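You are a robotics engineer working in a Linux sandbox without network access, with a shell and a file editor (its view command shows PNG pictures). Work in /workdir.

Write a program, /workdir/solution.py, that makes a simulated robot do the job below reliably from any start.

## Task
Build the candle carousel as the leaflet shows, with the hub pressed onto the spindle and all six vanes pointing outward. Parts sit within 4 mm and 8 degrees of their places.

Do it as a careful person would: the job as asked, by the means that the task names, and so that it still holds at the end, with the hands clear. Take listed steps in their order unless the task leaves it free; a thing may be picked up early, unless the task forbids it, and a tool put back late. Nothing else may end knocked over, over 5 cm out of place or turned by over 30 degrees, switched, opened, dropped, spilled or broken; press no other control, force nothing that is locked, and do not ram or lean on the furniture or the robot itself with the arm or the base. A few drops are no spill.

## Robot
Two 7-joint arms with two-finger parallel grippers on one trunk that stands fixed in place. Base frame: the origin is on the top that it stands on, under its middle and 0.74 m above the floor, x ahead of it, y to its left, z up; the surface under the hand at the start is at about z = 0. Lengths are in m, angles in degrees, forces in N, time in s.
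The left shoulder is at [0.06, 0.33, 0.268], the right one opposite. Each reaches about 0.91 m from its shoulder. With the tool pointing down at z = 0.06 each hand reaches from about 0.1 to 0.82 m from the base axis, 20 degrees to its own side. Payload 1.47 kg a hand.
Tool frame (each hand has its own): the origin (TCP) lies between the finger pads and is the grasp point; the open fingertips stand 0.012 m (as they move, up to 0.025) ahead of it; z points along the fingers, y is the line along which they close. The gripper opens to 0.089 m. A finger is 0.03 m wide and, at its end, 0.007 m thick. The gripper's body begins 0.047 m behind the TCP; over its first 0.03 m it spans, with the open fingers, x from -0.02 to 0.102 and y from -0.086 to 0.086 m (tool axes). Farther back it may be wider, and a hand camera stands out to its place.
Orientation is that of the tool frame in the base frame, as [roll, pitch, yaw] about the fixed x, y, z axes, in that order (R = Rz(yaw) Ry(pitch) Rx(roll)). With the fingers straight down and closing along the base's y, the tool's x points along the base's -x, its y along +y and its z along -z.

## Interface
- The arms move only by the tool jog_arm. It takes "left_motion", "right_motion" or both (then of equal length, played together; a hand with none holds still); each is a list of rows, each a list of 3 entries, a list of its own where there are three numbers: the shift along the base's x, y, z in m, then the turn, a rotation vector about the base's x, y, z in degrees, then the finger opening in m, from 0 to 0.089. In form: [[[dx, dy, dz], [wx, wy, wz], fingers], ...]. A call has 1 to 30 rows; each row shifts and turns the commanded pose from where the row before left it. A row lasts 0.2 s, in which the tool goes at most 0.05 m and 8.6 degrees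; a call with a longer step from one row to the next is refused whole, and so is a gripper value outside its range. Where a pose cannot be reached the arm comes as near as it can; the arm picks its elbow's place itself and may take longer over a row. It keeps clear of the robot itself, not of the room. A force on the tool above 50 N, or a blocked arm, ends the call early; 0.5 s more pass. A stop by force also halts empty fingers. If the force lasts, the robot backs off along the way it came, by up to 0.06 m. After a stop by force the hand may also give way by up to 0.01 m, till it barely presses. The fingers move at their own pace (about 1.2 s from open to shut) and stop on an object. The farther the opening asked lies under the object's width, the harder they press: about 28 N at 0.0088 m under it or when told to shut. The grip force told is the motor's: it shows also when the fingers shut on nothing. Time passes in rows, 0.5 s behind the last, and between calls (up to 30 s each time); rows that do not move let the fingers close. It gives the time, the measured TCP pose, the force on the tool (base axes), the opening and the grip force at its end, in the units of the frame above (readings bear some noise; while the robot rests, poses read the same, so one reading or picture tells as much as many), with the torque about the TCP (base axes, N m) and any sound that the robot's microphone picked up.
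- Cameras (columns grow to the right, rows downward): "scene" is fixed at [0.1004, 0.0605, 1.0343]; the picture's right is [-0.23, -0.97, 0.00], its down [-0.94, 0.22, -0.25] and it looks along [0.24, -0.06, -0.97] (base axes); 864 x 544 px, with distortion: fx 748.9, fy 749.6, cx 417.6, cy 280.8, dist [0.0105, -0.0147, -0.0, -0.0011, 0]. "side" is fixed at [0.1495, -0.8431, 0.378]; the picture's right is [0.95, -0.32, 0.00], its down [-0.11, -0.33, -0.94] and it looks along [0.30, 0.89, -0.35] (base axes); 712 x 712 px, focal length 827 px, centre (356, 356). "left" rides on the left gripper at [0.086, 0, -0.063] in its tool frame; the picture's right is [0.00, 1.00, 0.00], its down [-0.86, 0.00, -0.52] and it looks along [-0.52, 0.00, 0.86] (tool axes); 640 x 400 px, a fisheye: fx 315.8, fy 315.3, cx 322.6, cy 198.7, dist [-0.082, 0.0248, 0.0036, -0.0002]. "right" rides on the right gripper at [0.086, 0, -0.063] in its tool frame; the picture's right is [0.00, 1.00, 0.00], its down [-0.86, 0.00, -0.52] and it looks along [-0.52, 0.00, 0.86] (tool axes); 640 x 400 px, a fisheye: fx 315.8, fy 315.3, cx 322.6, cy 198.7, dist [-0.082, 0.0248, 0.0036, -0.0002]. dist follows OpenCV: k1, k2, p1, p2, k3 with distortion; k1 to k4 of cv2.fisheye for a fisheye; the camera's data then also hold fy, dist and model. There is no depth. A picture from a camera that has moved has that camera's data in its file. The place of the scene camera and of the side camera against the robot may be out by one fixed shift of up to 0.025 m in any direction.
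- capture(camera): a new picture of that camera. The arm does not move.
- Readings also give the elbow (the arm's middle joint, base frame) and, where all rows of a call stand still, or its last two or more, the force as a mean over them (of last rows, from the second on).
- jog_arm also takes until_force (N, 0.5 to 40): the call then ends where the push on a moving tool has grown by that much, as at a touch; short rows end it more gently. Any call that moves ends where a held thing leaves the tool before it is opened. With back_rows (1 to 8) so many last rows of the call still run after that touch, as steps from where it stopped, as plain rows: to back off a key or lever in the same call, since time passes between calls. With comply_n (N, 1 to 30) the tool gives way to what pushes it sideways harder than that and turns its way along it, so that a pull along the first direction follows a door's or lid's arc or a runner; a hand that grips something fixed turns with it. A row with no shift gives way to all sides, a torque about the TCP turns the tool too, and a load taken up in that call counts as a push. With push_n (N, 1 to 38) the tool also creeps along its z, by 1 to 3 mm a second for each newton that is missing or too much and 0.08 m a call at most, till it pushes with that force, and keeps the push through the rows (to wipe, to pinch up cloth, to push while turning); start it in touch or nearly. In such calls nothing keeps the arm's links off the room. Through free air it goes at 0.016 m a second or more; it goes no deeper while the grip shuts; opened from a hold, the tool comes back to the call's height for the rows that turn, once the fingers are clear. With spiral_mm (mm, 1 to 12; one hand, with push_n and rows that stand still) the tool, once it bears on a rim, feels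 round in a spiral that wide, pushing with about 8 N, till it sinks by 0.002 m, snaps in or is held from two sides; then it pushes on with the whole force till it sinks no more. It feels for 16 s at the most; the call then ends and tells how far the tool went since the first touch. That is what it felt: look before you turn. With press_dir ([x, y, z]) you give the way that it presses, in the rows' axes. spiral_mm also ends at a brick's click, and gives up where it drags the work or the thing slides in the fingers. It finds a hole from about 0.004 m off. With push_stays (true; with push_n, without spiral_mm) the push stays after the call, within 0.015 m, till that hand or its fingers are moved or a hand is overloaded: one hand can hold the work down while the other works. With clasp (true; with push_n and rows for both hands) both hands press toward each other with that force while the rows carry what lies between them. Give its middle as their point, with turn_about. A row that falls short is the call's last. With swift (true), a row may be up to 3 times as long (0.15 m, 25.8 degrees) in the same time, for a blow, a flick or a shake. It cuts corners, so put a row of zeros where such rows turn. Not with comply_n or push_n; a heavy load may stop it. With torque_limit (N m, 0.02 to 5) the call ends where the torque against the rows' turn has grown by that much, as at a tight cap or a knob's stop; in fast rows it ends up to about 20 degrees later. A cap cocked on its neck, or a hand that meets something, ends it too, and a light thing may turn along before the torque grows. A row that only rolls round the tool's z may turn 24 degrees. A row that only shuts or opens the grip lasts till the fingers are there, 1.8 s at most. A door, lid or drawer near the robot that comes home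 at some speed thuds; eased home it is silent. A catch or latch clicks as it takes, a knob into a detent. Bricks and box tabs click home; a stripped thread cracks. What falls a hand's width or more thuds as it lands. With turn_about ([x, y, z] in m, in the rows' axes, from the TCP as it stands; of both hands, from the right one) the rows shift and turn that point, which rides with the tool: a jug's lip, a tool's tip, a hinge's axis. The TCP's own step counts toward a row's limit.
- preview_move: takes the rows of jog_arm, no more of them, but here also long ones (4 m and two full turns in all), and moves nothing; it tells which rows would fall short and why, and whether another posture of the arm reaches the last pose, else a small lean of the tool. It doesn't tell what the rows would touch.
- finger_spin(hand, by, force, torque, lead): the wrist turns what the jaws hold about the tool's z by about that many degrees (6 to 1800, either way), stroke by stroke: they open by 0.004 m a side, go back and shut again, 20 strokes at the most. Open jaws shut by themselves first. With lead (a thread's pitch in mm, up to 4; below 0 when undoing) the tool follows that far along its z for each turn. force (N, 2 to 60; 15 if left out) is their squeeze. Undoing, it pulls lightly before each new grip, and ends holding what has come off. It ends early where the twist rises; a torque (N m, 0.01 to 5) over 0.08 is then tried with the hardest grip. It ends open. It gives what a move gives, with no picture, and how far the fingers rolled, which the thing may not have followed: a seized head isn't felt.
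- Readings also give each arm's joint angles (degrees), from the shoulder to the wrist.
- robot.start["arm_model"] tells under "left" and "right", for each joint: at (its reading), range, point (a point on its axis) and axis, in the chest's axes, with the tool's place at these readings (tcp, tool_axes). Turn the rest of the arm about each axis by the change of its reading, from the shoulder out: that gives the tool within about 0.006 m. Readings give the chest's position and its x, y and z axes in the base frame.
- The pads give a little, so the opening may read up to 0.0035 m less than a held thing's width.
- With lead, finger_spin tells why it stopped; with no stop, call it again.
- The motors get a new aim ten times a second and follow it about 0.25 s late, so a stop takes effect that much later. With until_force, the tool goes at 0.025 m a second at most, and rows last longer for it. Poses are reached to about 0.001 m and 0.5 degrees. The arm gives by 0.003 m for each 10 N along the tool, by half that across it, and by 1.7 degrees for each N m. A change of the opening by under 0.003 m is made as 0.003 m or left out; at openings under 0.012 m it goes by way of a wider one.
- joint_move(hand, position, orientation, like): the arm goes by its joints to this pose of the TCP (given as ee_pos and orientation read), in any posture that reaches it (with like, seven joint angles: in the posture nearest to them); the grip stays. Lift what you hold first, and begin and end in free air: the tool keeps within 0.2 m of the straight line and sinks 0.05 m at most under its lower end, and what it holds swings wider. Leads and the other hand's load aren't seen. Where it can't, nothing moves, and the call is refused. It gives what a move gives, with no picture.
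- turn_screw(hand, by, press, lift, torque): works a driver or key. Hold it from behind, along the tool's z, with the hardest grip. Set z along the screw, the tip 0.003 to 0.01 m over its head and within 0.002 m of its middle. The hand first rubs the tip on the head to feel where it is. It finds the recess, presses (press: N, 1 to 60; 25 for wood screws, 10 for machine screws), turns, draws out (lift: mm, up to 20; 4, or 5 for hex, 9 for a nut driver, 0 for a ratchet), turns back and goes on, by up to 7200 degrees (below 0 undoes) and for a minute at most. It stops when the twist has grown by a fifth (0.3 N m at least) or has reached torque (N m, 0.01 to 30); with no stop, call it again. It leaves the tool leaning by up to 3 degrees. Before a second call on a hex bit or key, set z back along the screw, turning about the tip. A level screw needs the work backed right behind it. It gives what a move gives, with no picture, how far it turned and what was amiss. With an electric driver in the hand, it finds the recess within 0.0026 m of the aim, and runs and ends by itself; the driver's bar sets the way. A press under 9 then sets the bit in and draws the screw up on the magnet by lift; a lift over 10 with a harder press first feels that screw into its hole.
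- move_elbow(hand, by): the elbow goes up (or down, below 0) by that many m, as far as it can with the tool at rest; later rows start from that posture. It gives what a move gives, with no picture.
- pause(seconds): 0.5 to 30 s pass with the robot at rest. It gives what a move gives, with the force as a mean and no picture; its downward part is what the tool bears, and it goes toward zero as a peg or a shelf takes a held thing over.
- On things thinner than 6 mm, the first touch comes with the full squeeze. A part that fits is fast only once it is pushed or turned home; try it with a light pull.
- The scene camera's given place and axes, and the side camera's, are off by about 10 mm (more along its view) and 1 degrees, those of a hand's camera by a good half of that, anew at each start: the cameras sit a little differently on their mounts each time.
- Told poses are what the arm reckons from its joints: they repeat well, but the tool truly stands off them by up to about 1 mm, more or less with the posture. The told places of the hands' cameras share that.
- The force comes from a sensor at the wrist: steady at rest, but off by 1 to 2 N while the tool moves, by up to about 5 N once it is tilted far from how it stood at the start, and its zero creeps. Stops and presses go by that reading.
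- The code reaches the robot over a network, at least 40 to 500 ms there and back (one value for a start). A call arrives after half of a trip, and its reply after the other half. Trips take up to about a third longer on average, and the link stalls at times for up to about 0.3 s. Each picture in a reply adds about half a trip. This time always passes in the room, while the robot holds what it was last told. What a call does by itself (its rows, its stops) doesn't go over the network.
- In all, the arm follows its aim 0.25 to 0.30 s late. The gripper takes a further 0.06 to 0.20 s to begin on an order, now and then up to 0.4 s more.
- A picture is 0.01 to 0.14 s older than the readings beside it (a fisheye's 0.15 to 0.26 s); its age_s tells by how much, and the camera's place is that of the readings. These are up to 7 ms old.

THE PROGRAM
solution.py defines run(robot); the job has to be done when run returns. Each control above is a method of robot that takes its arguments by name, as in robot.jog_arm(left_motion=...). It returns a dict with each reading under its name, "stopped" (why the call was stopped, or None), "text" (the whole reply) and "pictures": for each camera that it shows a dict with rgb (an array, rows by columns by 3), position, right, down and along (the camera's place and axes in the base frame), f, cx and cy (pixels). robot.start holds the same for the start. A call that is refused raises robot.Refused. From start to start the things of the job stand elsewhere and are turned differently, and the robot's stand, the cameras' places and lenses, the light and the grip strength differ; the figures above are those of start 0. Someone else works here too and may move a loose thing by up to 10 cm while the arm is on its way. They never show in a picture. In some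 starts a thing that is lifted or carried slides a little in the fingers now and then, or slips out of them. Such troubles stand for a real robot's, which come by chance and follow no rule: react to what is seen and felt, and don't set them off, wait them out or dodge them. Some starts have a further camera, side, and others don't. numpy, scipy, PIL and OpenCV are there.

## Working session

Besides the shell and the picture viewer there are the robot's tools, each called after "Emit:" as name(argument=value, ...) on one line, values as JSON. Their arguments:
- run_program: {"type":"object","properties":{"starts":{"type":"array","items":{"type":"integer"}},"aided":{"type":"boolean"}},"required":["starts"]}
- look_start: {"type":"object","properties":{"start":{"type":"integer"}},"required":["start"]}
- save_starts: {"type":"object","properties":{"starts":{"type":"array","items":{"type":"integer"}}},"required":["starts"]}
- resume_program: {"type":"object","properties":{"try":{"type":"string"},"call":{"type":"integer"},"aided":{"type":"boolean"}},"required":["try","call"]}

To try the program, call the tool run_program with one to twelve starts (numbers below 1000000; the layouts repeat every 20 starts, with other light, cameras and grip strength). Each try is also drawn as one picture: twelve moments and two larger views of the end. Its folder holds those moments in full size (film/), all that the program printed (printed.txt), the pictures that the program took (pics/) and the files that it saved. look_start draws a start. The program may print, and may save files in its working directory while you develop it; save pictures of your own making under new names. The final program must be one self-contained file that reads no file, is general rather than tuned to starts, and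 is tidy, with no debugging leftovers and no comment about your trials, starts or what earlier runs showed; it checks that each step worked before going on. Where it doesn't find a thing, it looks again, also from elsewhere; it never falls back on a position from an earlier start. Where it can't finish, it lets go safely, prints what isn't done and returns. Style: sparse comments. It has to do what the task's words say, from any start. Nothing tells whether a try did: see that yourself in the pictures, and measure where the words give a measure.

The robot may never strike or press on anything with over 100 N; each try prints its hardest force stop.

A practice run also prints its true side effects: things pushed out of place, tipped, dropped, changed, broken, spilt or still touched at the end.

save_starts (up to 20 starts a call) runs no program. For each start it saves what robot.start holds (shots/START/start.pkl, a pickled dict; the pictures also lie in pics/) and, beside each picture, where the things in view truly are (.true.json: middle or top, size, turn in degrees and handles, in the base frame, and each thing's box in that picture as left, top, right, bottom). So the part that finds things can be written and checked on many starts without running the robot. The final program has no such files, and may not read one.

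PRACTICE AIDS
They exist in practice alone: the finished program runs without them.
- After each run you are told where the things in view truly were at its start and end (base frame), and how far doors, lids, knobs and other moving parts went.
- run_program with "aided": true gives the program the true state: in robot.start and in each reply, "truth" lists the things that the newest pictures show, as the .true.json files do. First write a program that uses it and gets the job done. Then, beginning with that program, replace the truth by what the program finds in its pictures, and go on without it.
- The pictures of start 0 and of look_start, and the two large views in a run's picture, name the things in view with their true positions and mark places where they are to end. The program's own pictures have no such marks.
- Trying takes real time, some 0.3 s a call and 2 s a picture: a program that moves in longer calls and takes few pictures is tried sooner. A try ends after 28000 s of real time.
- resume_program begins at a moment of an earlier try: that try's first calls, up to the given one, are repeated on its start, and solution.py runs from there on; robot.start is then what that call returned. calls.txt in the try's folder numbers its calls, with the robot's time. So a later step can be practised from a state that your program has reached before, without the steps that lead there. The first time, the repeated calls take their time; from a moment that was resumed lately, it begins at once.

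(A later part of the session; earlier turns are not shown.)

View /workdir/v/scene0.png

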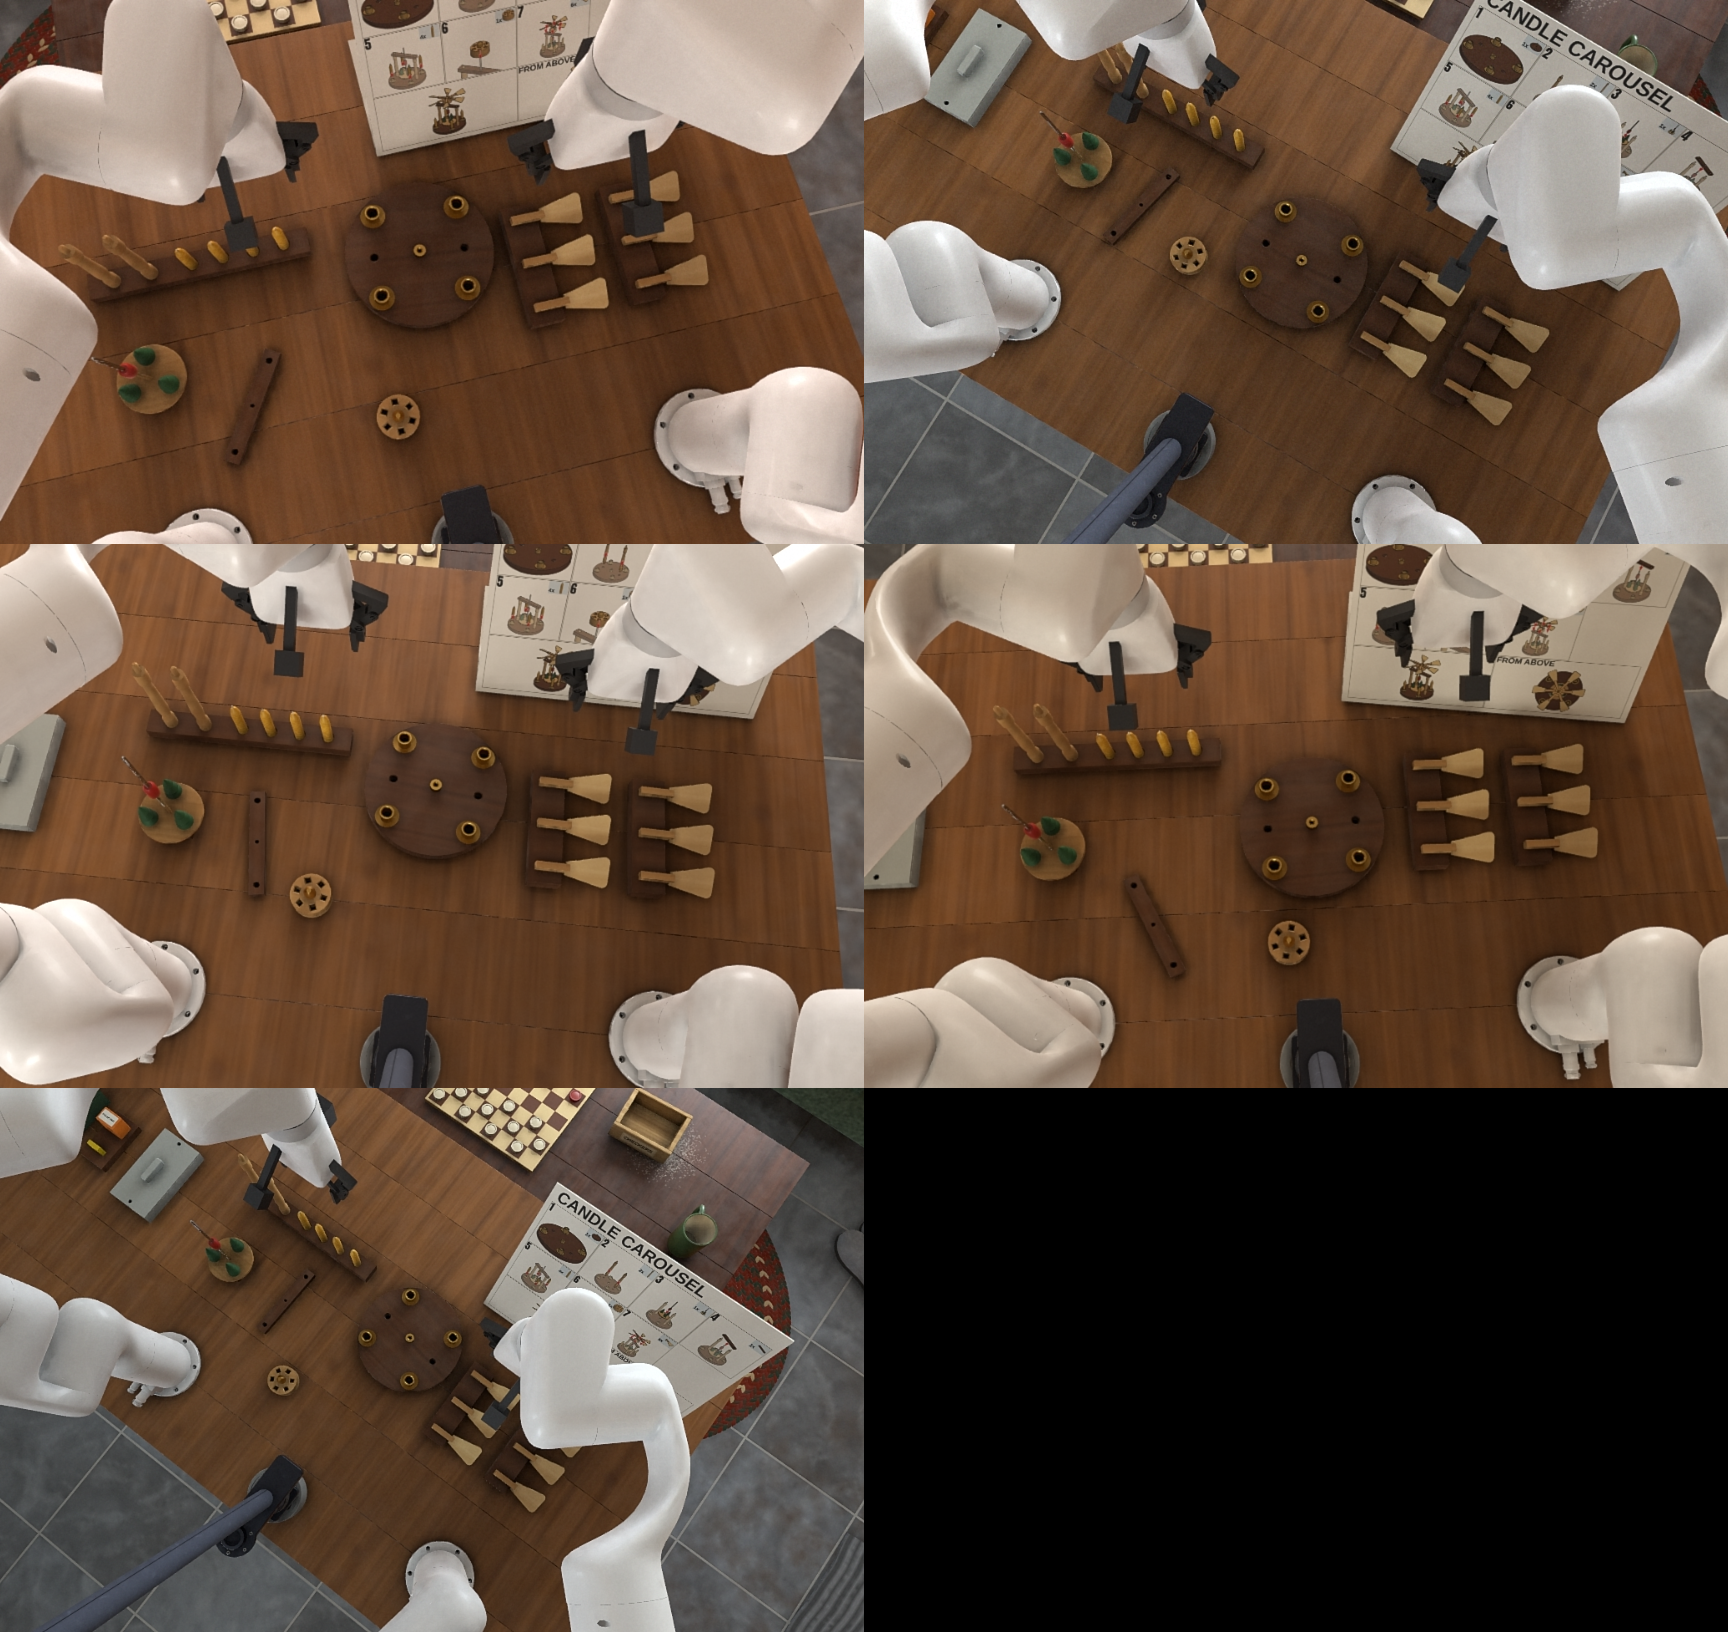

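View /workdir/v/leaf.png

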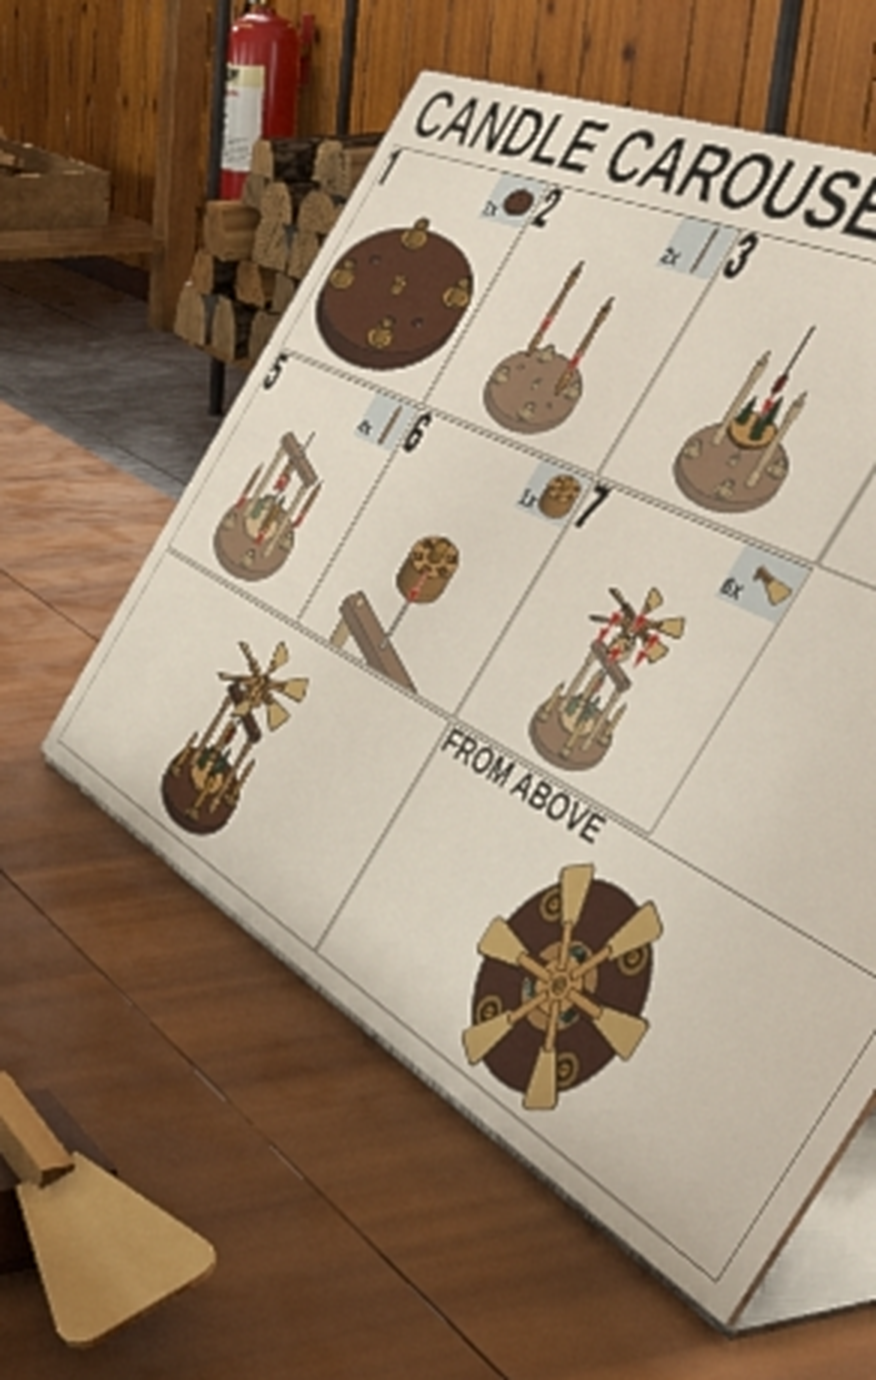

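```bash
cd /workdir; mkdir -p dev; cat > dev/lib0.py <<'E'
import numpy as np, cv2, pickle, time
from scipy.spatial.transform import Rotation as Rot
np.set_printoptions(precision=4, suppress=True, linewidth=200)
DOWN = np.diag([-1.0, 1.0, -1.0])
def rz(a): return Rot.from_euler('z', a, degrees=True).as_matrix()
def ry(a): return Rot.from_euler('y', a, degrees=True).as_matrix()
def rx(a): return Rot.from_euler('x', a, degrees=True).as_matrix()
class Hand:
    def __init__(s, robot, side):
        s.robot, s.side = robot, side
        s.take(robot.start); s.cp, s.cR = s.p.copy(), s.R.copy(); s.open = min(0.089, s.gap)
    def take(s, r):
        s.r = r
        s.p = np.array(r[s.side+'_ee_pos']); s.R = Rot.from_euler('xyz', r[s.side+'_orientation'], degrees=True).as_matrix()
        s.gap = r[s.side+'_finger_gap']; s.F = np.array(r[s.side+'_wrist_force']); s.q = r[s.side+'_joint angles']
    def go(s, p=None, R=None, open=None, step=0.04, turn=8, tail=0, **kw):
        p = s.cp if p is None else np.array(p, float); R = s.cR if R is None else R
        if open is not None: s.open = open
        d = p - s.cp; w = Rot.from_matrix(R @ s.cR.T).as_rotvec(degrees=True)
        n = int(max(1, np.ceil(np.linalg.norm(d)/step), np.ceil(np.linalg.norm(w)/turn)))
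        rows = [[(d/n).tolist(), (w/n).tolist(), s.open]]*n + [[[0,0,0],[0,0,0],s.open]]*tail
        for i in range(0, len(rows), 30):
            r = s.robot.jog_arm(**{s.side+'_motion': rows[i:i+30]}, **kw)
            s.take(r)
            if r['stopped']: break
        s.cp, s.cR = p.copy(), R.copy()
        if r['stopped']:
            print('STOP', r['stopped']); s.cp, s.cR = s.p.copy(), s.R.copy()
        print(s.side, 't=%.1f'%r['time'], 'cmd', p, 'err mm', (s.p-p)*1e3, 'deg', Rot.from_matrix(s.R@R.T).as_rotvec(degrees=True).round(2), 'F', s.F, 'gap', s.gap, s.q, list(r.get('pictures', {})))
        return r
    def snap(s, name):
        r = s.robot.capture(camera=s.side); s.take(r)
        pickle.dump(r, open(name+'.pkl', 'wb'))
        return r
E
cat dev/lib0.py > solution.py; cat >> solution.py <<'E'
def run(robot):
    L, R = Hand(robot,'left'), Hand(robot,'right')
    r = R.go([0.43,-0.23,0.24], ry(-15)@DOWN, tail=2)
    print(r['text']); print(r.keys())
    r = R.snap('leaf1'); print(r['text'])
    R.go([0.46,-0.15,0.26], ry(-30)@DOWN, tail=2); R.snap('leaf2')
    R.go([0.46,-0.30,0.26], ry(-30)@DOWN, tail=2); R.snap('leaf3')
    R.go([0.36,-0.206,0.15], DOWN, tail=2); R.snap('vane1')
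    R.go([0.335,-0.19,0.07], DOWN, tail=2); R.snap('vane2')
    R.go([0.273,-0.19,0.07], DOWN, tail=2); R.snap('vane3')
    R.go([0.273,-0.19,0.08], rz(90)@DOWN, tail=2); R.snap('vane4')
    R.go([0.273,-0.19,0.08], rz(-90)@DOWN, tail=2); R.snap('vane5')
    R.go([0.273,-0.19,0.12], DOWN, tail=2)
    R.go([0.386,-0.025,0.12], DOWN, tail=2); R.snap('base1')
    R.go([0.386,-0.025,0.06], DOWN, tail=2); R.snap('base2')
    R.go([0.43,-0.085,0.065], DOWN, tail=2); R.snap('base3')
    R.go([0.35,-0.25,0.25], DOWN, tail=2)
    L.go([0.44,0.196,0.14], DOWN, tail=2); L.snap('taper1')
    L.go([0.40,0.196,0.10], DOWN, tail=2); L.snap('taper2')
    L.go([0.40,0.196,0.27], DOWN, tail=2)
    L.go([0.44,0.335,0.27], DOWN, tail=2)
    L.go([0.44,0.335,0.22], DOWN, tail=2); L.snap('pillar1')
    L.go([0.44,0.335,0.28], DOWN, tail=2)
    L.go([0.295,0.35,0.28], DOWN, tail=2); L.snap('spindle1')
    L.go([0.26,0.2,0.28], DOWN, tail=2)
    L.go([0.26,0.2,0.10], DOWN, tail=2); L.snap('bridge1')
    L.go([0.24,0.06,0.10], DOWN, tail=2); L.snap('hub1')
    L.go([0.177,0.053,0.065], rz(90)@DOWN, tail=2); L.snap('hub2')
    L.go([0.25,0.1,0.2], rz(90)@DOWN, tail=2)
    L.go([0.295,0.22,0.14], rz(90)@rx(0)@ry(-40)@DOWN, tail=2); L.snap('spindle2')
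    L.go([0.295,0.24,0.07], rz(90)@rx(0)@ry(-40)@DOWN, tail=2); L.snap('spindle3')
    L.go([0.295,0.2,0.2], tail=2)
    pickle.dump(robot.capture(camera='side'), open('side.pkl','wb'))
E
```

```text
(no output)
```

Emit:
run_program(starts=[0], aided=true)

```text
start 0: the program crashed; ended at 3 s after 2 calls; force stops 0; side effects: none; picture: runs/002_start0/film.png
truly, at the start (base frame, m): carousel base middle [0.386, -0.025, 0.02], turned -96.0 degrees; pillar middle [0.44, 0.385, 0.094], turned -90.0 degrees; pillar middle [0.44, 0.335, 0.094], turned -90.0 degrees; beeswax taper middle [0.44, 0.28, 0.044], turned -90.0 degrees; beeswax taper middle [0.44, 0.238, 0.044], turned -90.0 degrees; beeswax taper middle [0.44, 0.196, 0.044], turned -90.0 degrees; beeswax taper middle [0.44, 0.154, 0.044], turned -90.0 degrees; tree spindle middle [0.295, 0.35, 0.114], turned -90.0 degrees; top bridge middle [0.236, 0.236, 0.006], turned -31.0 degrees; vane middle [0.273, -0.206, 0.026], turned -90.0 degrees; vane middle [0.335, -0.206, 0.026], turned -90.0 degrees; vane middle [0.397, -0.206, 0.026], turned -90.0 degrees; vane middle [0.273, -0.348, 0.026], turned -90.0 degrees; vane middle [0.335, -0.348, 0.026], turned -90.0 degrees; vane middle [0.397, -0.348, 0.026], turned -90.0 degrees; vane hub middle [0.177, 0.053, 0.021], turned -120.0 degrees
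truly, at the end (base frame, m): carousel base middle [0.386, -0.025, 0.02], turned -96.0 degrees; pillar middle [0.44, 0.385, 0.094], turned -90.0 degrees; pillar middle [0.44, 0.335, 0.094], turned -90.0 degrees; beeswax taper middle [0.44, 0.28, 0.044], turned -90.0 degrees; beeswax taper middle [0.44, 0.238, 0.044], turned -90.0 degrees; beeswax taper middle [0.44, 0.196, 0.044], turned -90.0 degrees; beeswax taper middle [0.44, 0.154, 0.044], turned -90.0 degrees; tree spindle middle [0.295, 0.35, 0.114], turned -90.0 degrees; top bridge middle [0.236, 0.236, 0.006], turned -31.0 degrees; vane middle [0.273, -0.206, 0.026], turned -90.0 degrees; vane middle [0.335, -0.206, 0.026], turned -90.0 degrees; vane middle [0.397, -0.206, 0.026], turned -90.0 degrees; vane middle [0.273, -0.348, 0.026], turned -90.0 degrees; vane middle [0.335, -0.348, 0.026], turned -90.0 degrees; vane middle [0.397, -0.348, 0.026], turned -90.0 degrees; vane hub middle [0.177, 0.053, 0.021], turned -120.0 degrees
right t=2.0 cmd [ 0.43 -0.23  0.24] err mm [ 0.1 -0.2 -0.1] deg [0.19 0.1  0.15] F [0.  0.3 0.3] gap 0.0888 [54.8, -33.6, -33.6, 144.3, -29.6, 53.8, -141.0] []
time: 2.0
left_ee_pos: [0.436, 0.1546, 0.278]
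left_orientation: [-179.9, -0.2, -180.0]
left_wrist_force: [0.0, -0.1, 0.0]
left_mean force: [-0.02, 0.02, 0.03]
left_ft_torque: [0.02, 0.0, 0.0]
left_finger_gap: 0.0888
left_grasp_force: 0.1
left_joint angles: [39.7, -12.3, -13.5, 121.3, -2.8, 70.8, -152.5]
left_elbow: [0.0579, 0.347, 0.5649]
right_ee_pos: [0.4301, -0.2302, 0.2399]
right_orientation: [179.8, 14.9, -179.9]
right_wrist_force: [0.0, 0.3, 0.3]
right_mean force: [0.5, 0.17, -0.02]
right_ft_torque: [-0.06, 0.02, -0.03]
right_finger_gap: 0.0888
right_grasp_force: 0.0
right_joint angles: [54.8, -33.6, -33.6, 144.3, -29.6, 53.8, -141.0]
right_elbow: [0.011, -0.4491, 0.536]
right joints allow a turn about the tool's z of: [360.0, -60.0]
chest position: [-0.0, 0.0001, 0.2679]
chest axes: [[1.0, 0.0, 0.0], [0.0, 1.0, 0.0], [0.0, 0.0, 1.0]]
dict_keys(['stopped', 'text', 'time', 'left_ee_pos', 'left_orientation', 'left_wrist_force', 'left_mean force', 'left_ft_torque', 'left_finger_gap', 'left_grasp_force', 'left_joint angles', 'left_elbow', 'right_ee_pos', 'right_orientation', 'right_wrist_force', 'right_mean force', 'right_ft_torque', 'right_finger_gap', 'right_grasp_force', 'right_joint angles', 'right_elbow', "right joints allow a turn about the tool's z of", 'chest position', 'chest axes', 'truth', 'pictures'])
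Traceback (most recent call last):
  File "solution.py", line 39, in run
    r = R.snap('leaf1'); print(r['text'])
  File "solution.py", line 32, in snap
    r = s.robot.capture(camera=s.side); s.take(r)
                                        ~~~~~~^^^
  File "solution.py", line 14, in take
    s.p = np.array(r[s.side+'_ee_pos']); s.R = Rot.from_euler('xyz', r[s.side+'_orientation'], degrees=True).as_matrix()
                   ~^^^^^^^^^^^^^^^^^^
KeyError: 'right_ee_pos'
```

```bash
cd /workdir; python3 - <<'E'
for f in ['dev/lib0.py','solution.py']:
    t=open(f).read()
    t=t.replace("r = s.robot.capture(camera=s.side); s.take(r)\n","r = s.robot.capture(camera=s.side); r['pose'] = (s.p.copy(), s.R.copy(), s.gap)\n")
    open(f,'w').write(t)
E
ls runs/002_start0; cat runs/002_start0/calls.txt | cut -c1-300
```

```text
calls.txt
film
film.png
pics
printed.txt
solution.py
1 2.0 s jog_arm
2 2.4 s capture
```

Emit:
run_program(starts=[0], aided=true)

```text
start 0: the program ran to its end; ended at 80 s after 49 calls; force stops 0; side effects: none; picture: runs/003_start0/film.png
truly, at the start (base frame, m): carousel base middle [0.386, -0.025, 0.02], turned -96.0 degrees; pillar middle [0.44, 0.385, 0.094], turned -90.0 degrees; pillar middle [0.44, 0.335, 0.094], turned -90.0 degrees; beeswax taper middle [0.44, 0.28, 0.044], turned -90.0 degrees; beeswax taper middle [0.44, 0.238, 0.044], turned -90.0 degrees; beeswax taper middle [0.44, 0.196, 0.044], turned -90.0 degrees; beeswax taper middle [0.44, 0.154, 0.044], turned -90.0 degrees; tree spindle middle [0.295, 0.35, 0.114], turned -90.0 degrees; top bridge middle [0.236, 0.236, 0.006], turned -31.0 degrees; vane middle [0.273, -0.206, 0.026], turned -90.0 degrees; vane middle [0.335, -0.206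, 0.026], turned -90.0 degrees; vane middle [0.397, -0.206, 0.026], turned -90.0 degrees; vane middle [0.273, -0.348, 0.026], turned -90.0 degrees; vane middle [0.335, -0.348, 0.026], turned -90.0 degrees; vane middle [0.397, -0.348, 0.026], turned -90.0 degrees; vane hub middle [0.177, 0.053, 0.021], turned -120.0 degrees
truly, at the end (base frame, m): carousel base middle [0.386, -0.025, 0.02], turned -96.0 degrees; pillar middle [0.44, 0.385, 0.094], turned -90.0 degrees; pillar middle [0.44, 0.335, 0.094], turned -90.0 degrees; beeswax taper middle [0.44, 0.28, 0.044], turned -90.0 degrees; beeswax taper middle [0.44, 0.238, 0.044], turned -90.0 degrees; beeswax taper middle [0.44, 0.196, 0.044], turned -90.0 degrees; beeswax taper middle [0.44, 0.154, 0.044], turned -90.0 degrees; tree spindle middle [0.295, 0.35, 0.114], turned -90.0 degrees; top bridge middle [0.236, 0.236, 0.006], turned -31.0 degrees; vane middle [0.273, -0.206, 0.026], turned -90.0 degrees; vane middle [0.335, -0.206, 0.026], turned -90.0 degrees; vane middle [0.397, -0.206, 0.026], turned -90.0 degrees; vane middle [0.273, -0.348, 0.026], turned -90.0 degrees; vane middle [0.335, -0.348, 0.026], turned -90.0 degrees; vane middle [0.397, -0.348, 0.026], turned -90.0 degrees; vane hub middle [0.177, 0.053, 0.021], turned -120.0 degrees
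 -0.8] deg [-0.19  0.21 -3.  ] F [-0.2  0.2 -0.1] gap 0.0888 [108.3, -86.0, -49.3, 137.4, -55.0, 113.1, -102.5] []
left t=42.6 cmd [0.44  0.196 0.14 ] err mm [-0.2  0.6  0. ] deg [-0.1  0.2  0.1] F [-0.1  0.  -0.3] gap 0.0888 [36.6, -5.7, -17.2, 138.6, -2.1, 47.0, -158.9] []
left t=45.0 cmd [0.4   0.196 0.1  ] err mm [-0.3  0.3 -0.2] deg [-0.   0.2  0.1] F [-0.1 -0.2 -0.1] gap 0.0888 [37.1, -7.5, -15.8, 148.5, -3.1, 38.9, -156.1] []
left t=48.0 cmd [0.4   0.196 0.27 ] err mm [0.  0.2 0.2] deg [-0.1  0.2  0. ] F [ 0.   0.  -0.3] gap 0.0888 [36.4, -22.1, -13.0, 131.2, -5.0, 70.7, -154.0] []
left t=50.1 cmd [0.44  0.335 0.27 ] err mm [ 0.1  1.2 -0.4] deg [-0.1  0.2  0.1] F [ 0.   0.  -0.2] gap 0.0888 [29.4, -20.9, -26.6, 128.6, -9.6, 70.7, -172.3] []
left t=51.8 cmd [0.44  0.335 0.22 ] err mm [0.2 0.5 0.1] deg [-0.1  0.2  0.1] F [ 0.  -0.1  0. ] gap 0.0888 [29.3, -18.7, -27.9, 135.0, -9.6, 62.2, -172.7] []
left t=54.2 cmd [0.44  0.335 0.28 ] err mm [ 0.   0.3 -0.1] deg [-0.1  0.2  0. ] F [ 0.  -0.1 -0.1] gap 0.0888 [29.4, -21.2, -26.1, 127.1, -9.5, 72.5, -172.2] []
left t=56.3 cmd [0.295 0.35  0.28 ] err mm [-0.2  0.5 -0.7] deg [-0.   0.1  0. ] F [ 0.2 -0.3 -0.3] gap 0.0888 [28.7, -55.0, -22.2, 147.0, -18.1, 86.2, -163.3] []
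left t=59.1 cmd [0.26 0.2  0.28] err mm [-0.7  0.1 -0.4] deg [ 0.1  0.2 -0. ] F [-0.1  0.  -0.1] gap 0.0888 [38.5, -49.3, -3.7, 147.4, -2.9, 82.0, -143.6] []
left t=61.4 cmd [0.26 0.2  0.1 ] err mm [-0.1  0.2 -0.2] deg [0.1 0.1 0.1] F [ 0.   0.1 -0.1] gap 0.0888 [37.5, -37.1, -5.6, 171.8, -4.8, 45.4, -143.4] []
left t=64.2 cmd [0.24 0.06 0.1 ] err mm [-0.6  0.1  0.2] deg [0.2 0.1 0.1] F [0. 0. 0.] gap 0.0888 [49.8, -15.4, 6.9, 156.3, 2.8, 39.3, -125.6] []
left t=68.6 cmd [0.177 0.053 0.065] err mm [0.7 0.  0.4] deg [ 0.1 -0.  -0.1] F [ 0.1 -0.1 -0.3] gap 0.0888 [42.2, -15.2, 27.4, 162.3, 13.0, 32.0, -32.3] []
left t=71.5 cmd [0.25 0.1  0.2 ] err mm [0.3 0.1 0.4] deg [-0.  -0.  -0.2] F [-0.2 -0.3 -0.1] gap 0.0888 [35.1, -33.9, 14.0, 151.3, 8.8, 62.2, -47.6] []
left t=73.9 cmd [0.295 0.22  0.14 ] err mm [0.6 0.1 0.4] deg [-0.    0.08  0.06] F [-0.1 -1.1 -0.7] gap 0.0888 [23.1, -10.8, 24.0, 146.2, -23.1, 75.4, -32.1] []
left t=76.2 cmd [0.295 0.24  0.07 ] err mm [ 0.  -0.3 -0.1] deg [-0.    0.08  0.16] F [-0.3 -0.9 -0.7] gap 0.0888 [20.8, -1.5, 23.0, 151.6, -30.6, 63.5, -24.1] []
left t=79.0 cmd [0.295 0.2   0.2  ] err mm [ 0.3 -0.4  0.5] deg [-0.    0.15  0.13] F [-0.2 -1.  -0.8] gap 0.0888 [24.3, -14.6, 24.8, 138.7, -20.0, 85.8, -36.1] []
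```

```bash
cd /workdir; ls runs/003_start0 runs/003_start0/pics | head -80; grep -v '^[a-z_ ]*:' runs/003_start0/printed.txt | head -30; cat > show.py <<'E'
import sys,pickle,numpy as np,cv2
from PIL import Image
def load(f):
    r=pickle.load(open(f,'rb')); return r, list(r['pictures'].values())[0]
def sheet(ims,out,cols=2,scale=1.0):
    ims=[cv2.resize(i,None,fx=scale,fy=scale,interpolation=cv2.INTER_CUBIC) for i in ims]
    h=max(i.shape[0] for i in ims); w=max(i.shape[1] for i in ims)
    rows=(len(ims)+cols-1)//cols
    W=np.zeros((rows*h,cols*w,3),np.uint8)
    for k,i in enumerate(ims):
        if i.ndim==2: i=np.dstack([i]*3)
        W[(k//cols)*h:(k//cols)*h+i.shape[0],(k%cols)*w:(k%cols)*w+i.shape[1]]=i
    Image.fromarray(W).save(out)
if __name__=='__main__':
    d=sys.argv[1]; sc=float(sys.argv[2]); names=sys.argv[3:]
    ims=[np.ascontiguousarray(load(f'{d}/{n}.pkl')[1]['rgb'][::-1,::-1]) for n in names]
    sheet(ims,'v/s.png',2 if len(ims)>1 else 1,sc)
E
python3 show.py runs/003_start0 1.4 leaf1 leaf2 leaf3 vane1; cp v/s.png v/a.png;  python3 show.py runs/003_start0 1.4 vane2 vane3 vane4 vane5; cp v/s.png v/b.png
```

```text
runs/003_start0:
base1.pkl
base2.pkl
base3.pkl
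bridge1.pkl
calls.txt
film
film.png
hub1.pkl
hub2.pkl
leaf1.pkl
leaf2.pkl
leaf3.pkl
pics
pillar1.pkl
printed.txt
side.pkl
solution.py
spindle1.pkl
spindle2.pkl
spindle3.pkl
taper1.pkl
taper2.pkl
vane1.pkl
vane2.pkl
vane3.pkl
vane4.pkl
vane5.pkl

runs/003_start0/pics:
000_left.json
000_left.png
000_right.json
000_right.png
000_scene.json
000_scene.png
000_side.json
000_side.png
002_right.json
002_right.png
004_right.json
004_right.png
007_right.json
007_right.png
009_right.json
009_right.png
012_right.json
012_right.png
014_right.json
014_right.png
017_right.json
017_right.png
020_right.json
020_right.png
024_right.json
024_right.png
026_right.json
026_right.png
028_right.json
028_right.png
033_left.json
033_left.png
035_left.json
035_left.png
040_left.json
040_left.png
044_left.json
044_left.png
048_left.json
048_left.png
050_left.json
050_left.png
053_left.json
053_left.png
057_left.json
057_left.png
059_left.json
059_left.png
062_side.json
062_side.png
right t=2.0 cmd [ 0.43 -0.23  0.24] err mm [ 0.1 -0.2 -0.1] deg [0.19 0.1  0.15] F [0.  0.3 0.3] gap 0.0888 [54.8, -33.6, -33.6, 144.3, -29.6, 53.8, -141.0] []
right joints allow a turn about the tool's z of: [360.0, -60.0]
dict_keys(['stopped', 'text', 'time', 'left_ee_pos', 'left_orientation', 'left_wrist_force', 'left_mean force', 'left_ft_torque', 'left_finger_gap', 'left_grasp_force', 'left_joint angles', 'left_elbow', 'right_ee_pos', 'right_orientation', 'right_wrist_force', 'right_mean force', 'right_ft_torque', 'right_finger_gap', 'right_grasp_force', 'right_joint angles', 'right_elbow', "right joints allow a turn about the tool's z of", 'chest position', 'chest axes', 'truth', 'pictures'])
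taken
right t=4.5 cmd [ 0.46 -0.15  0.26] err mm [-0.3 -0.2 -0.1] deg [ 0.09 -0.1   0.05] F [-0.4  0.3  0.3] gap 0.0888 [53.4, -25.8, -22.9, 143.6, -39.8, 39.9, -123.2] []
right t=7.2 cmd [ 0.46 -0.3   0.26] err mm [0.1 0.  0.1] deg [ 0.09 -0.1   0.05] F [-0.1  0.4  0.4] gap 0.0888 [44.6, -42.6, -36.8, 151.4, -45.6, 41.5, -141.8] []
right t=10.1 cmd [ 0.36  -0.206  0.15 ] err mm [-0.5 -0.5  0.3] deg [-0.1 -0.1 -0.2] F [0.  0.1 0. ] gap 0.0888 [60.8, -28.3, -37.9, 152.0, -21.5, 53.0, -140.2] []
right t=12.7 cmd [ 0.335 -0.19   0.07 ] err mm [ 0.  -0.6  0.4] deg [-0.1 -0.1 -0.2] F [-0.1  0.   0.2] gap 0.0888 [64.1, -16.9, -40.7, 160.4, -20.0, 34.0, -138.5] []
right t=15.0 cmd [ 0.273 -0.19   0.07 ] err mm [ 0.  -0.4  0.1] deg [-0.1 -0.1 -0.1] F [-0.2  0.2  0. ] gap 0.0888 [59.6, -28.9, -32.7, 170.2, -25.6, 37.4, -128.8] []
right t=19.2 cmd [ 0.273 -0.19   0.08 ] err mm [-0.5  0.4 -0.1] deg [ 0.1 -0.1 -2.9] F [-0.1  0.1  0.1] gap 0.0888 [111.1, -115.4, -74.8, 162.3, -83.9, 118.6, -175.6] []
right t=25.8 cmd [ 0.273 -0.19   0.08 ] err mm [-0.2  0.  -0.1] deg [-0.11 -0.2  -3.1 ] F [-0.1  0.1  0. ] gap 0.0888 [102.1, -83.8, -74.4, 163.4, -73.4, 88.5, -0.7] []
right t=30.1 cmd [ 0.273 -0.19   0.12 ] err mm [-0.4  1.  -0.4] deg [-0.19  0.21 -3.  ] F [-0.2  0.1 -0.1] gap 0.0888 [108.8, -94.5, -66.1, 159.7, -68.7, 102.5, -87.1] []
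right t=32.4 cmd [ 0.386 -0.025  0.12 ] err mm [-0.4  1.3 -0.8] deg [-0.19  0.21 -3.  ] F [-0.3  0.1  0.2] gap 0.0888 [147.6, -82.9, -78.1, 123.9, -77.2, 95.9, -84.0] []
right t=34.8 cmd [ 0.386 -0.025  0.06 ] err mm [-0.7  0.3 -0.7] deg [-0.19  0.21 -3.  ] F [-0.1  0.2  0.3] gap 0.0888 [146.8, -86.3, -85.6, 126.3, -84.2, 91.5, -83.7] []
right t=37.2 cmd [ 0.43  -0.085  0.065] err mm [-0.8  0.5 -0.9] deg [-0.19  0.21 -3.  ] F [-0.4  0.4  0.4] gap 0.0888 [137.0, -86.5, -84.8, 126.7, -83.9, 92.3, -93.0] []
right t=40.5 cmd [ 0.35 -0.25  0.25] err mm [-0.7  0.3 -0.8] deg [-0.19  0.21 -3.  ] F [-0.2  0.2 -0.1] gap 0.0888 [108.3, -86.0, -49.3, 137.4, -55.0, 113.1, -102.5] []
left t=42.6 cmd [0.44  0.196 0.14 ] err mm [-0.2  0.6  0. ] deg [-0.1  0.2  0.1] F [-0.1  0.  -0.3] gap 0.0888 [36.6, -5.7, -17.2, 138.6, -2.1, 47.0, -158.9] []
left t=45.0 cmd [0.4   0.196 0.1  ] err mm [-0.3  0.3 -0.2] deg [-0.   0.2  0.1] F [-0.1 -0.2 -0.1] gap 0.0888 [37.1, -7.5, -15.8, 148.5, -3.1, 38.9, -156.1] []
left t=48.0 cmd [0.4   0.196 0.27 ] err mm [0.  0.2 0.2] deg [-0.1  0.2  0. ] F [ 0.   0.  -0.3] gap 0.0888 [36.4, -22.1, -13.0, 131.2, -5.0, 70.7, -154.0] []
left t=50.1 cmd [0.44  0.335 0.27 ] err mm [ 0.1  1.2 -0.4] deg [-0.1  0.2  0.1] F [ 0.   0.  -0.2] gap 0.0888 [29.4, -20.9, -26.6, 128.6, -9.6, 70.7, -172.3] []
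left t=51.8 cmd [0.44  0.335 0.22 ] err mm [0.2 0.5 0.1] deg [-0.1  0.2  0.1] F [ 0.  -0.1  0. ] gap 0.0888 [29.3, -18.7, -27.9, 135.0, -9.6, 62.2, -172.7] []
left t=54.2 cmd [0.44  0.335 0.28 ] err mm [ 0.   0.3 -0.1] deg [-0.1  0.2  0. ] F [ 0.  -0.1 -0.1] gap 0.0888 [29.4, -21.2, -26.1, 127.1, -9.5, 72.5, -172.2] []
left t=56.3 cmd [0.295 0.35  0.28 ] err mm [-0.2  0.5 -0.7] deg [-0.   0.1  0. ] F [ 0.2 -0.3 -0.3] gap 0.0888 [28.7, -55.0, -22.2, 147.0, -18.1, 86.2, -163.3] []
left t=59.1 cmd [0.26 0.2  0.28] err mm [-0.7  0.1 -0.4] deg [ 0.1  0.2 -0. ] F [-0.1  0.  -0.1] gap 0.0888 [38.5, -49.3, -3.7, 147.4, -2.9, 82.0, -143.6] []
left t=61.4 cmd [0.26 0.2  0.1 ] err mm [-0.1  0.2 -0.2] deg [0.1 0.1 0.1] F [ 0.   0.1 -0.1] gap 0.0888 [37.5, -37.1, -5.6, 171.8, -4.8, 45.4, -143.4] []
left t=64.2 cmd [0.24 0.06 0.1 ] err mm [-0.6  0.1  0.2] deg [0.2 0.1 0.1] F [0. 0. 0.] gap 0.0888 [49.8, -15.4, 6.9, 156.3, 2.8, 39.3, -125.6] []
left t=68.6 cmd [0.177 0.053 0.065] err mm [0.7 0.  0.4] deg [ 0.1 -0.  -0.1] F [ 0.1 -0.1 -0.3] gap 0.0888 [42.2, -15.2, 27.4, 162.3, 13.0, 32.0, -32.3] []
left t=71.5 cmd [0.25 0.1  0.2 ] err mm [0.3 0.1 0.4] deg [-0.  -0.  -0.2] F [-0.2 -0.3 -0.1] gap 0.0888 [35.1, -33.9, 14.0, 151.3, 8.8, 62.2, -47.6] []
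left t=73.9 cmd [0.295 0.22  0.14 ] err mm [0.6 0.1 0.4] deg [-0.    0.08  0.06] F [-0.1 -1.1 -0.7] gap 0.0888 [23.1, -10.8, 24.0, 146.2, -23.1, 75.4, -32.1] []
left t=76.2 cmd [0.295 0.24  0.07 ] err mm [ 0.  -0.3 -0.1] deg [-0.    0.08  0.16] F [-0.3 -0.9 -0.7] gap 0.0888 [20.8, -1.5, 23.0, 151.6, -30.6, 63.5, -24.1] []
```

View /workdir/v/a.png

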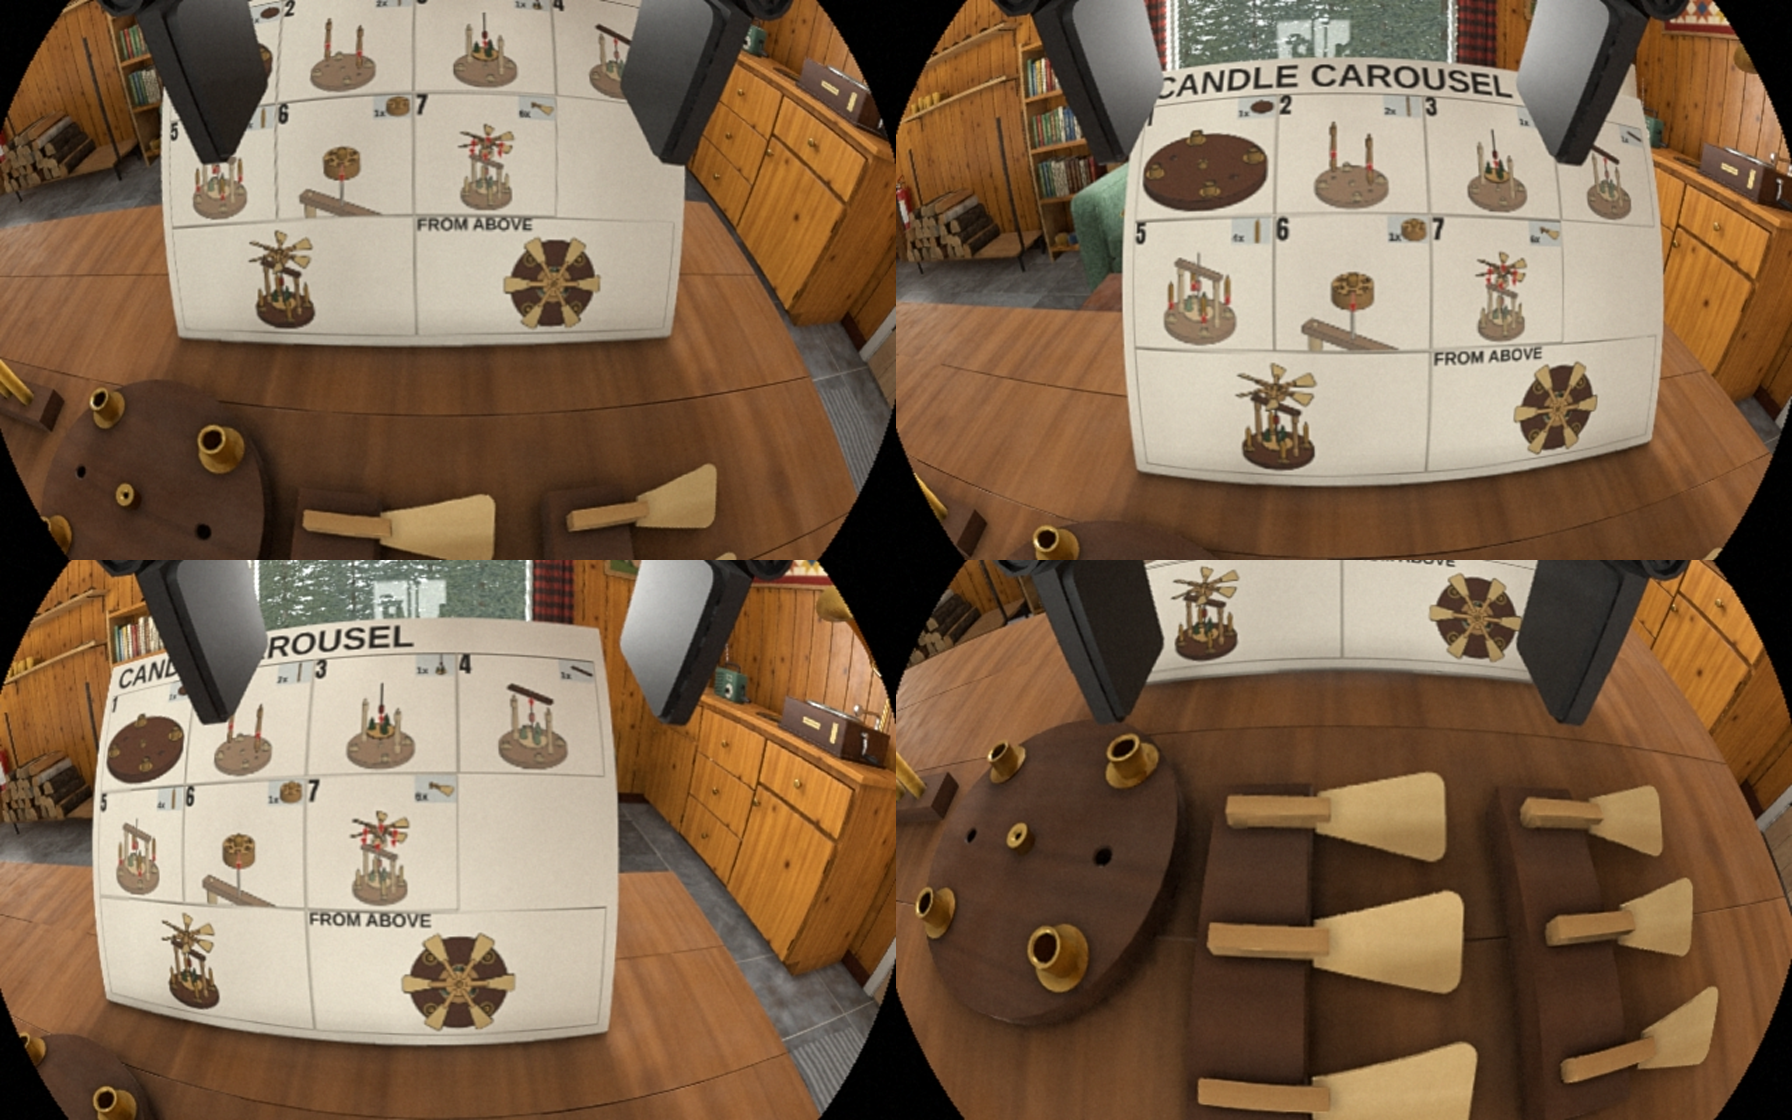

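View /workdir/v/b.png

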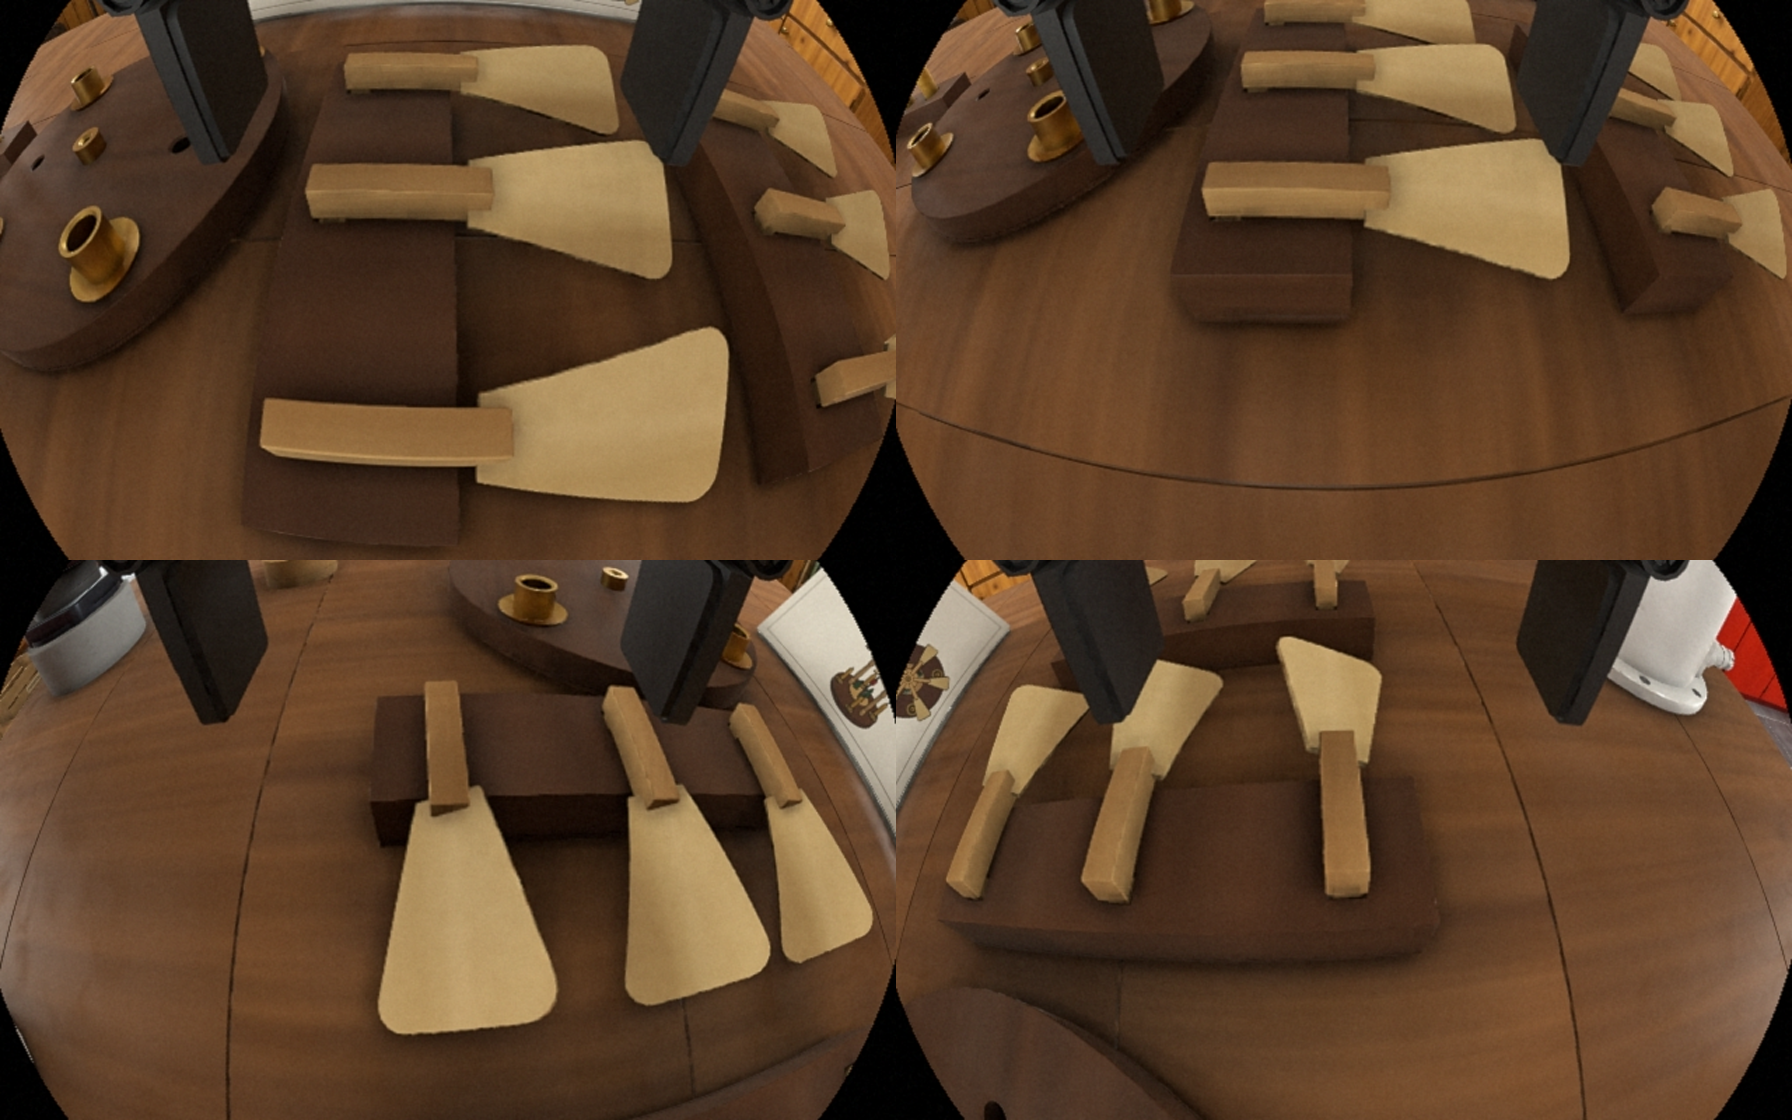

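```bash
cd /workdir; python3 show.py runs/003_start0 1.4 base1 base2 taper1 taper2; cp v/s.png v/a.png;  python3 show.py runs/003_start0 1.4 pillar1 spindle1 bridge1 hub1 hub2 spindle2 ; cp v/s.png v/b.png; python3 show.py runs/003_start0 2 spindle3
```

```text
(no output)
```

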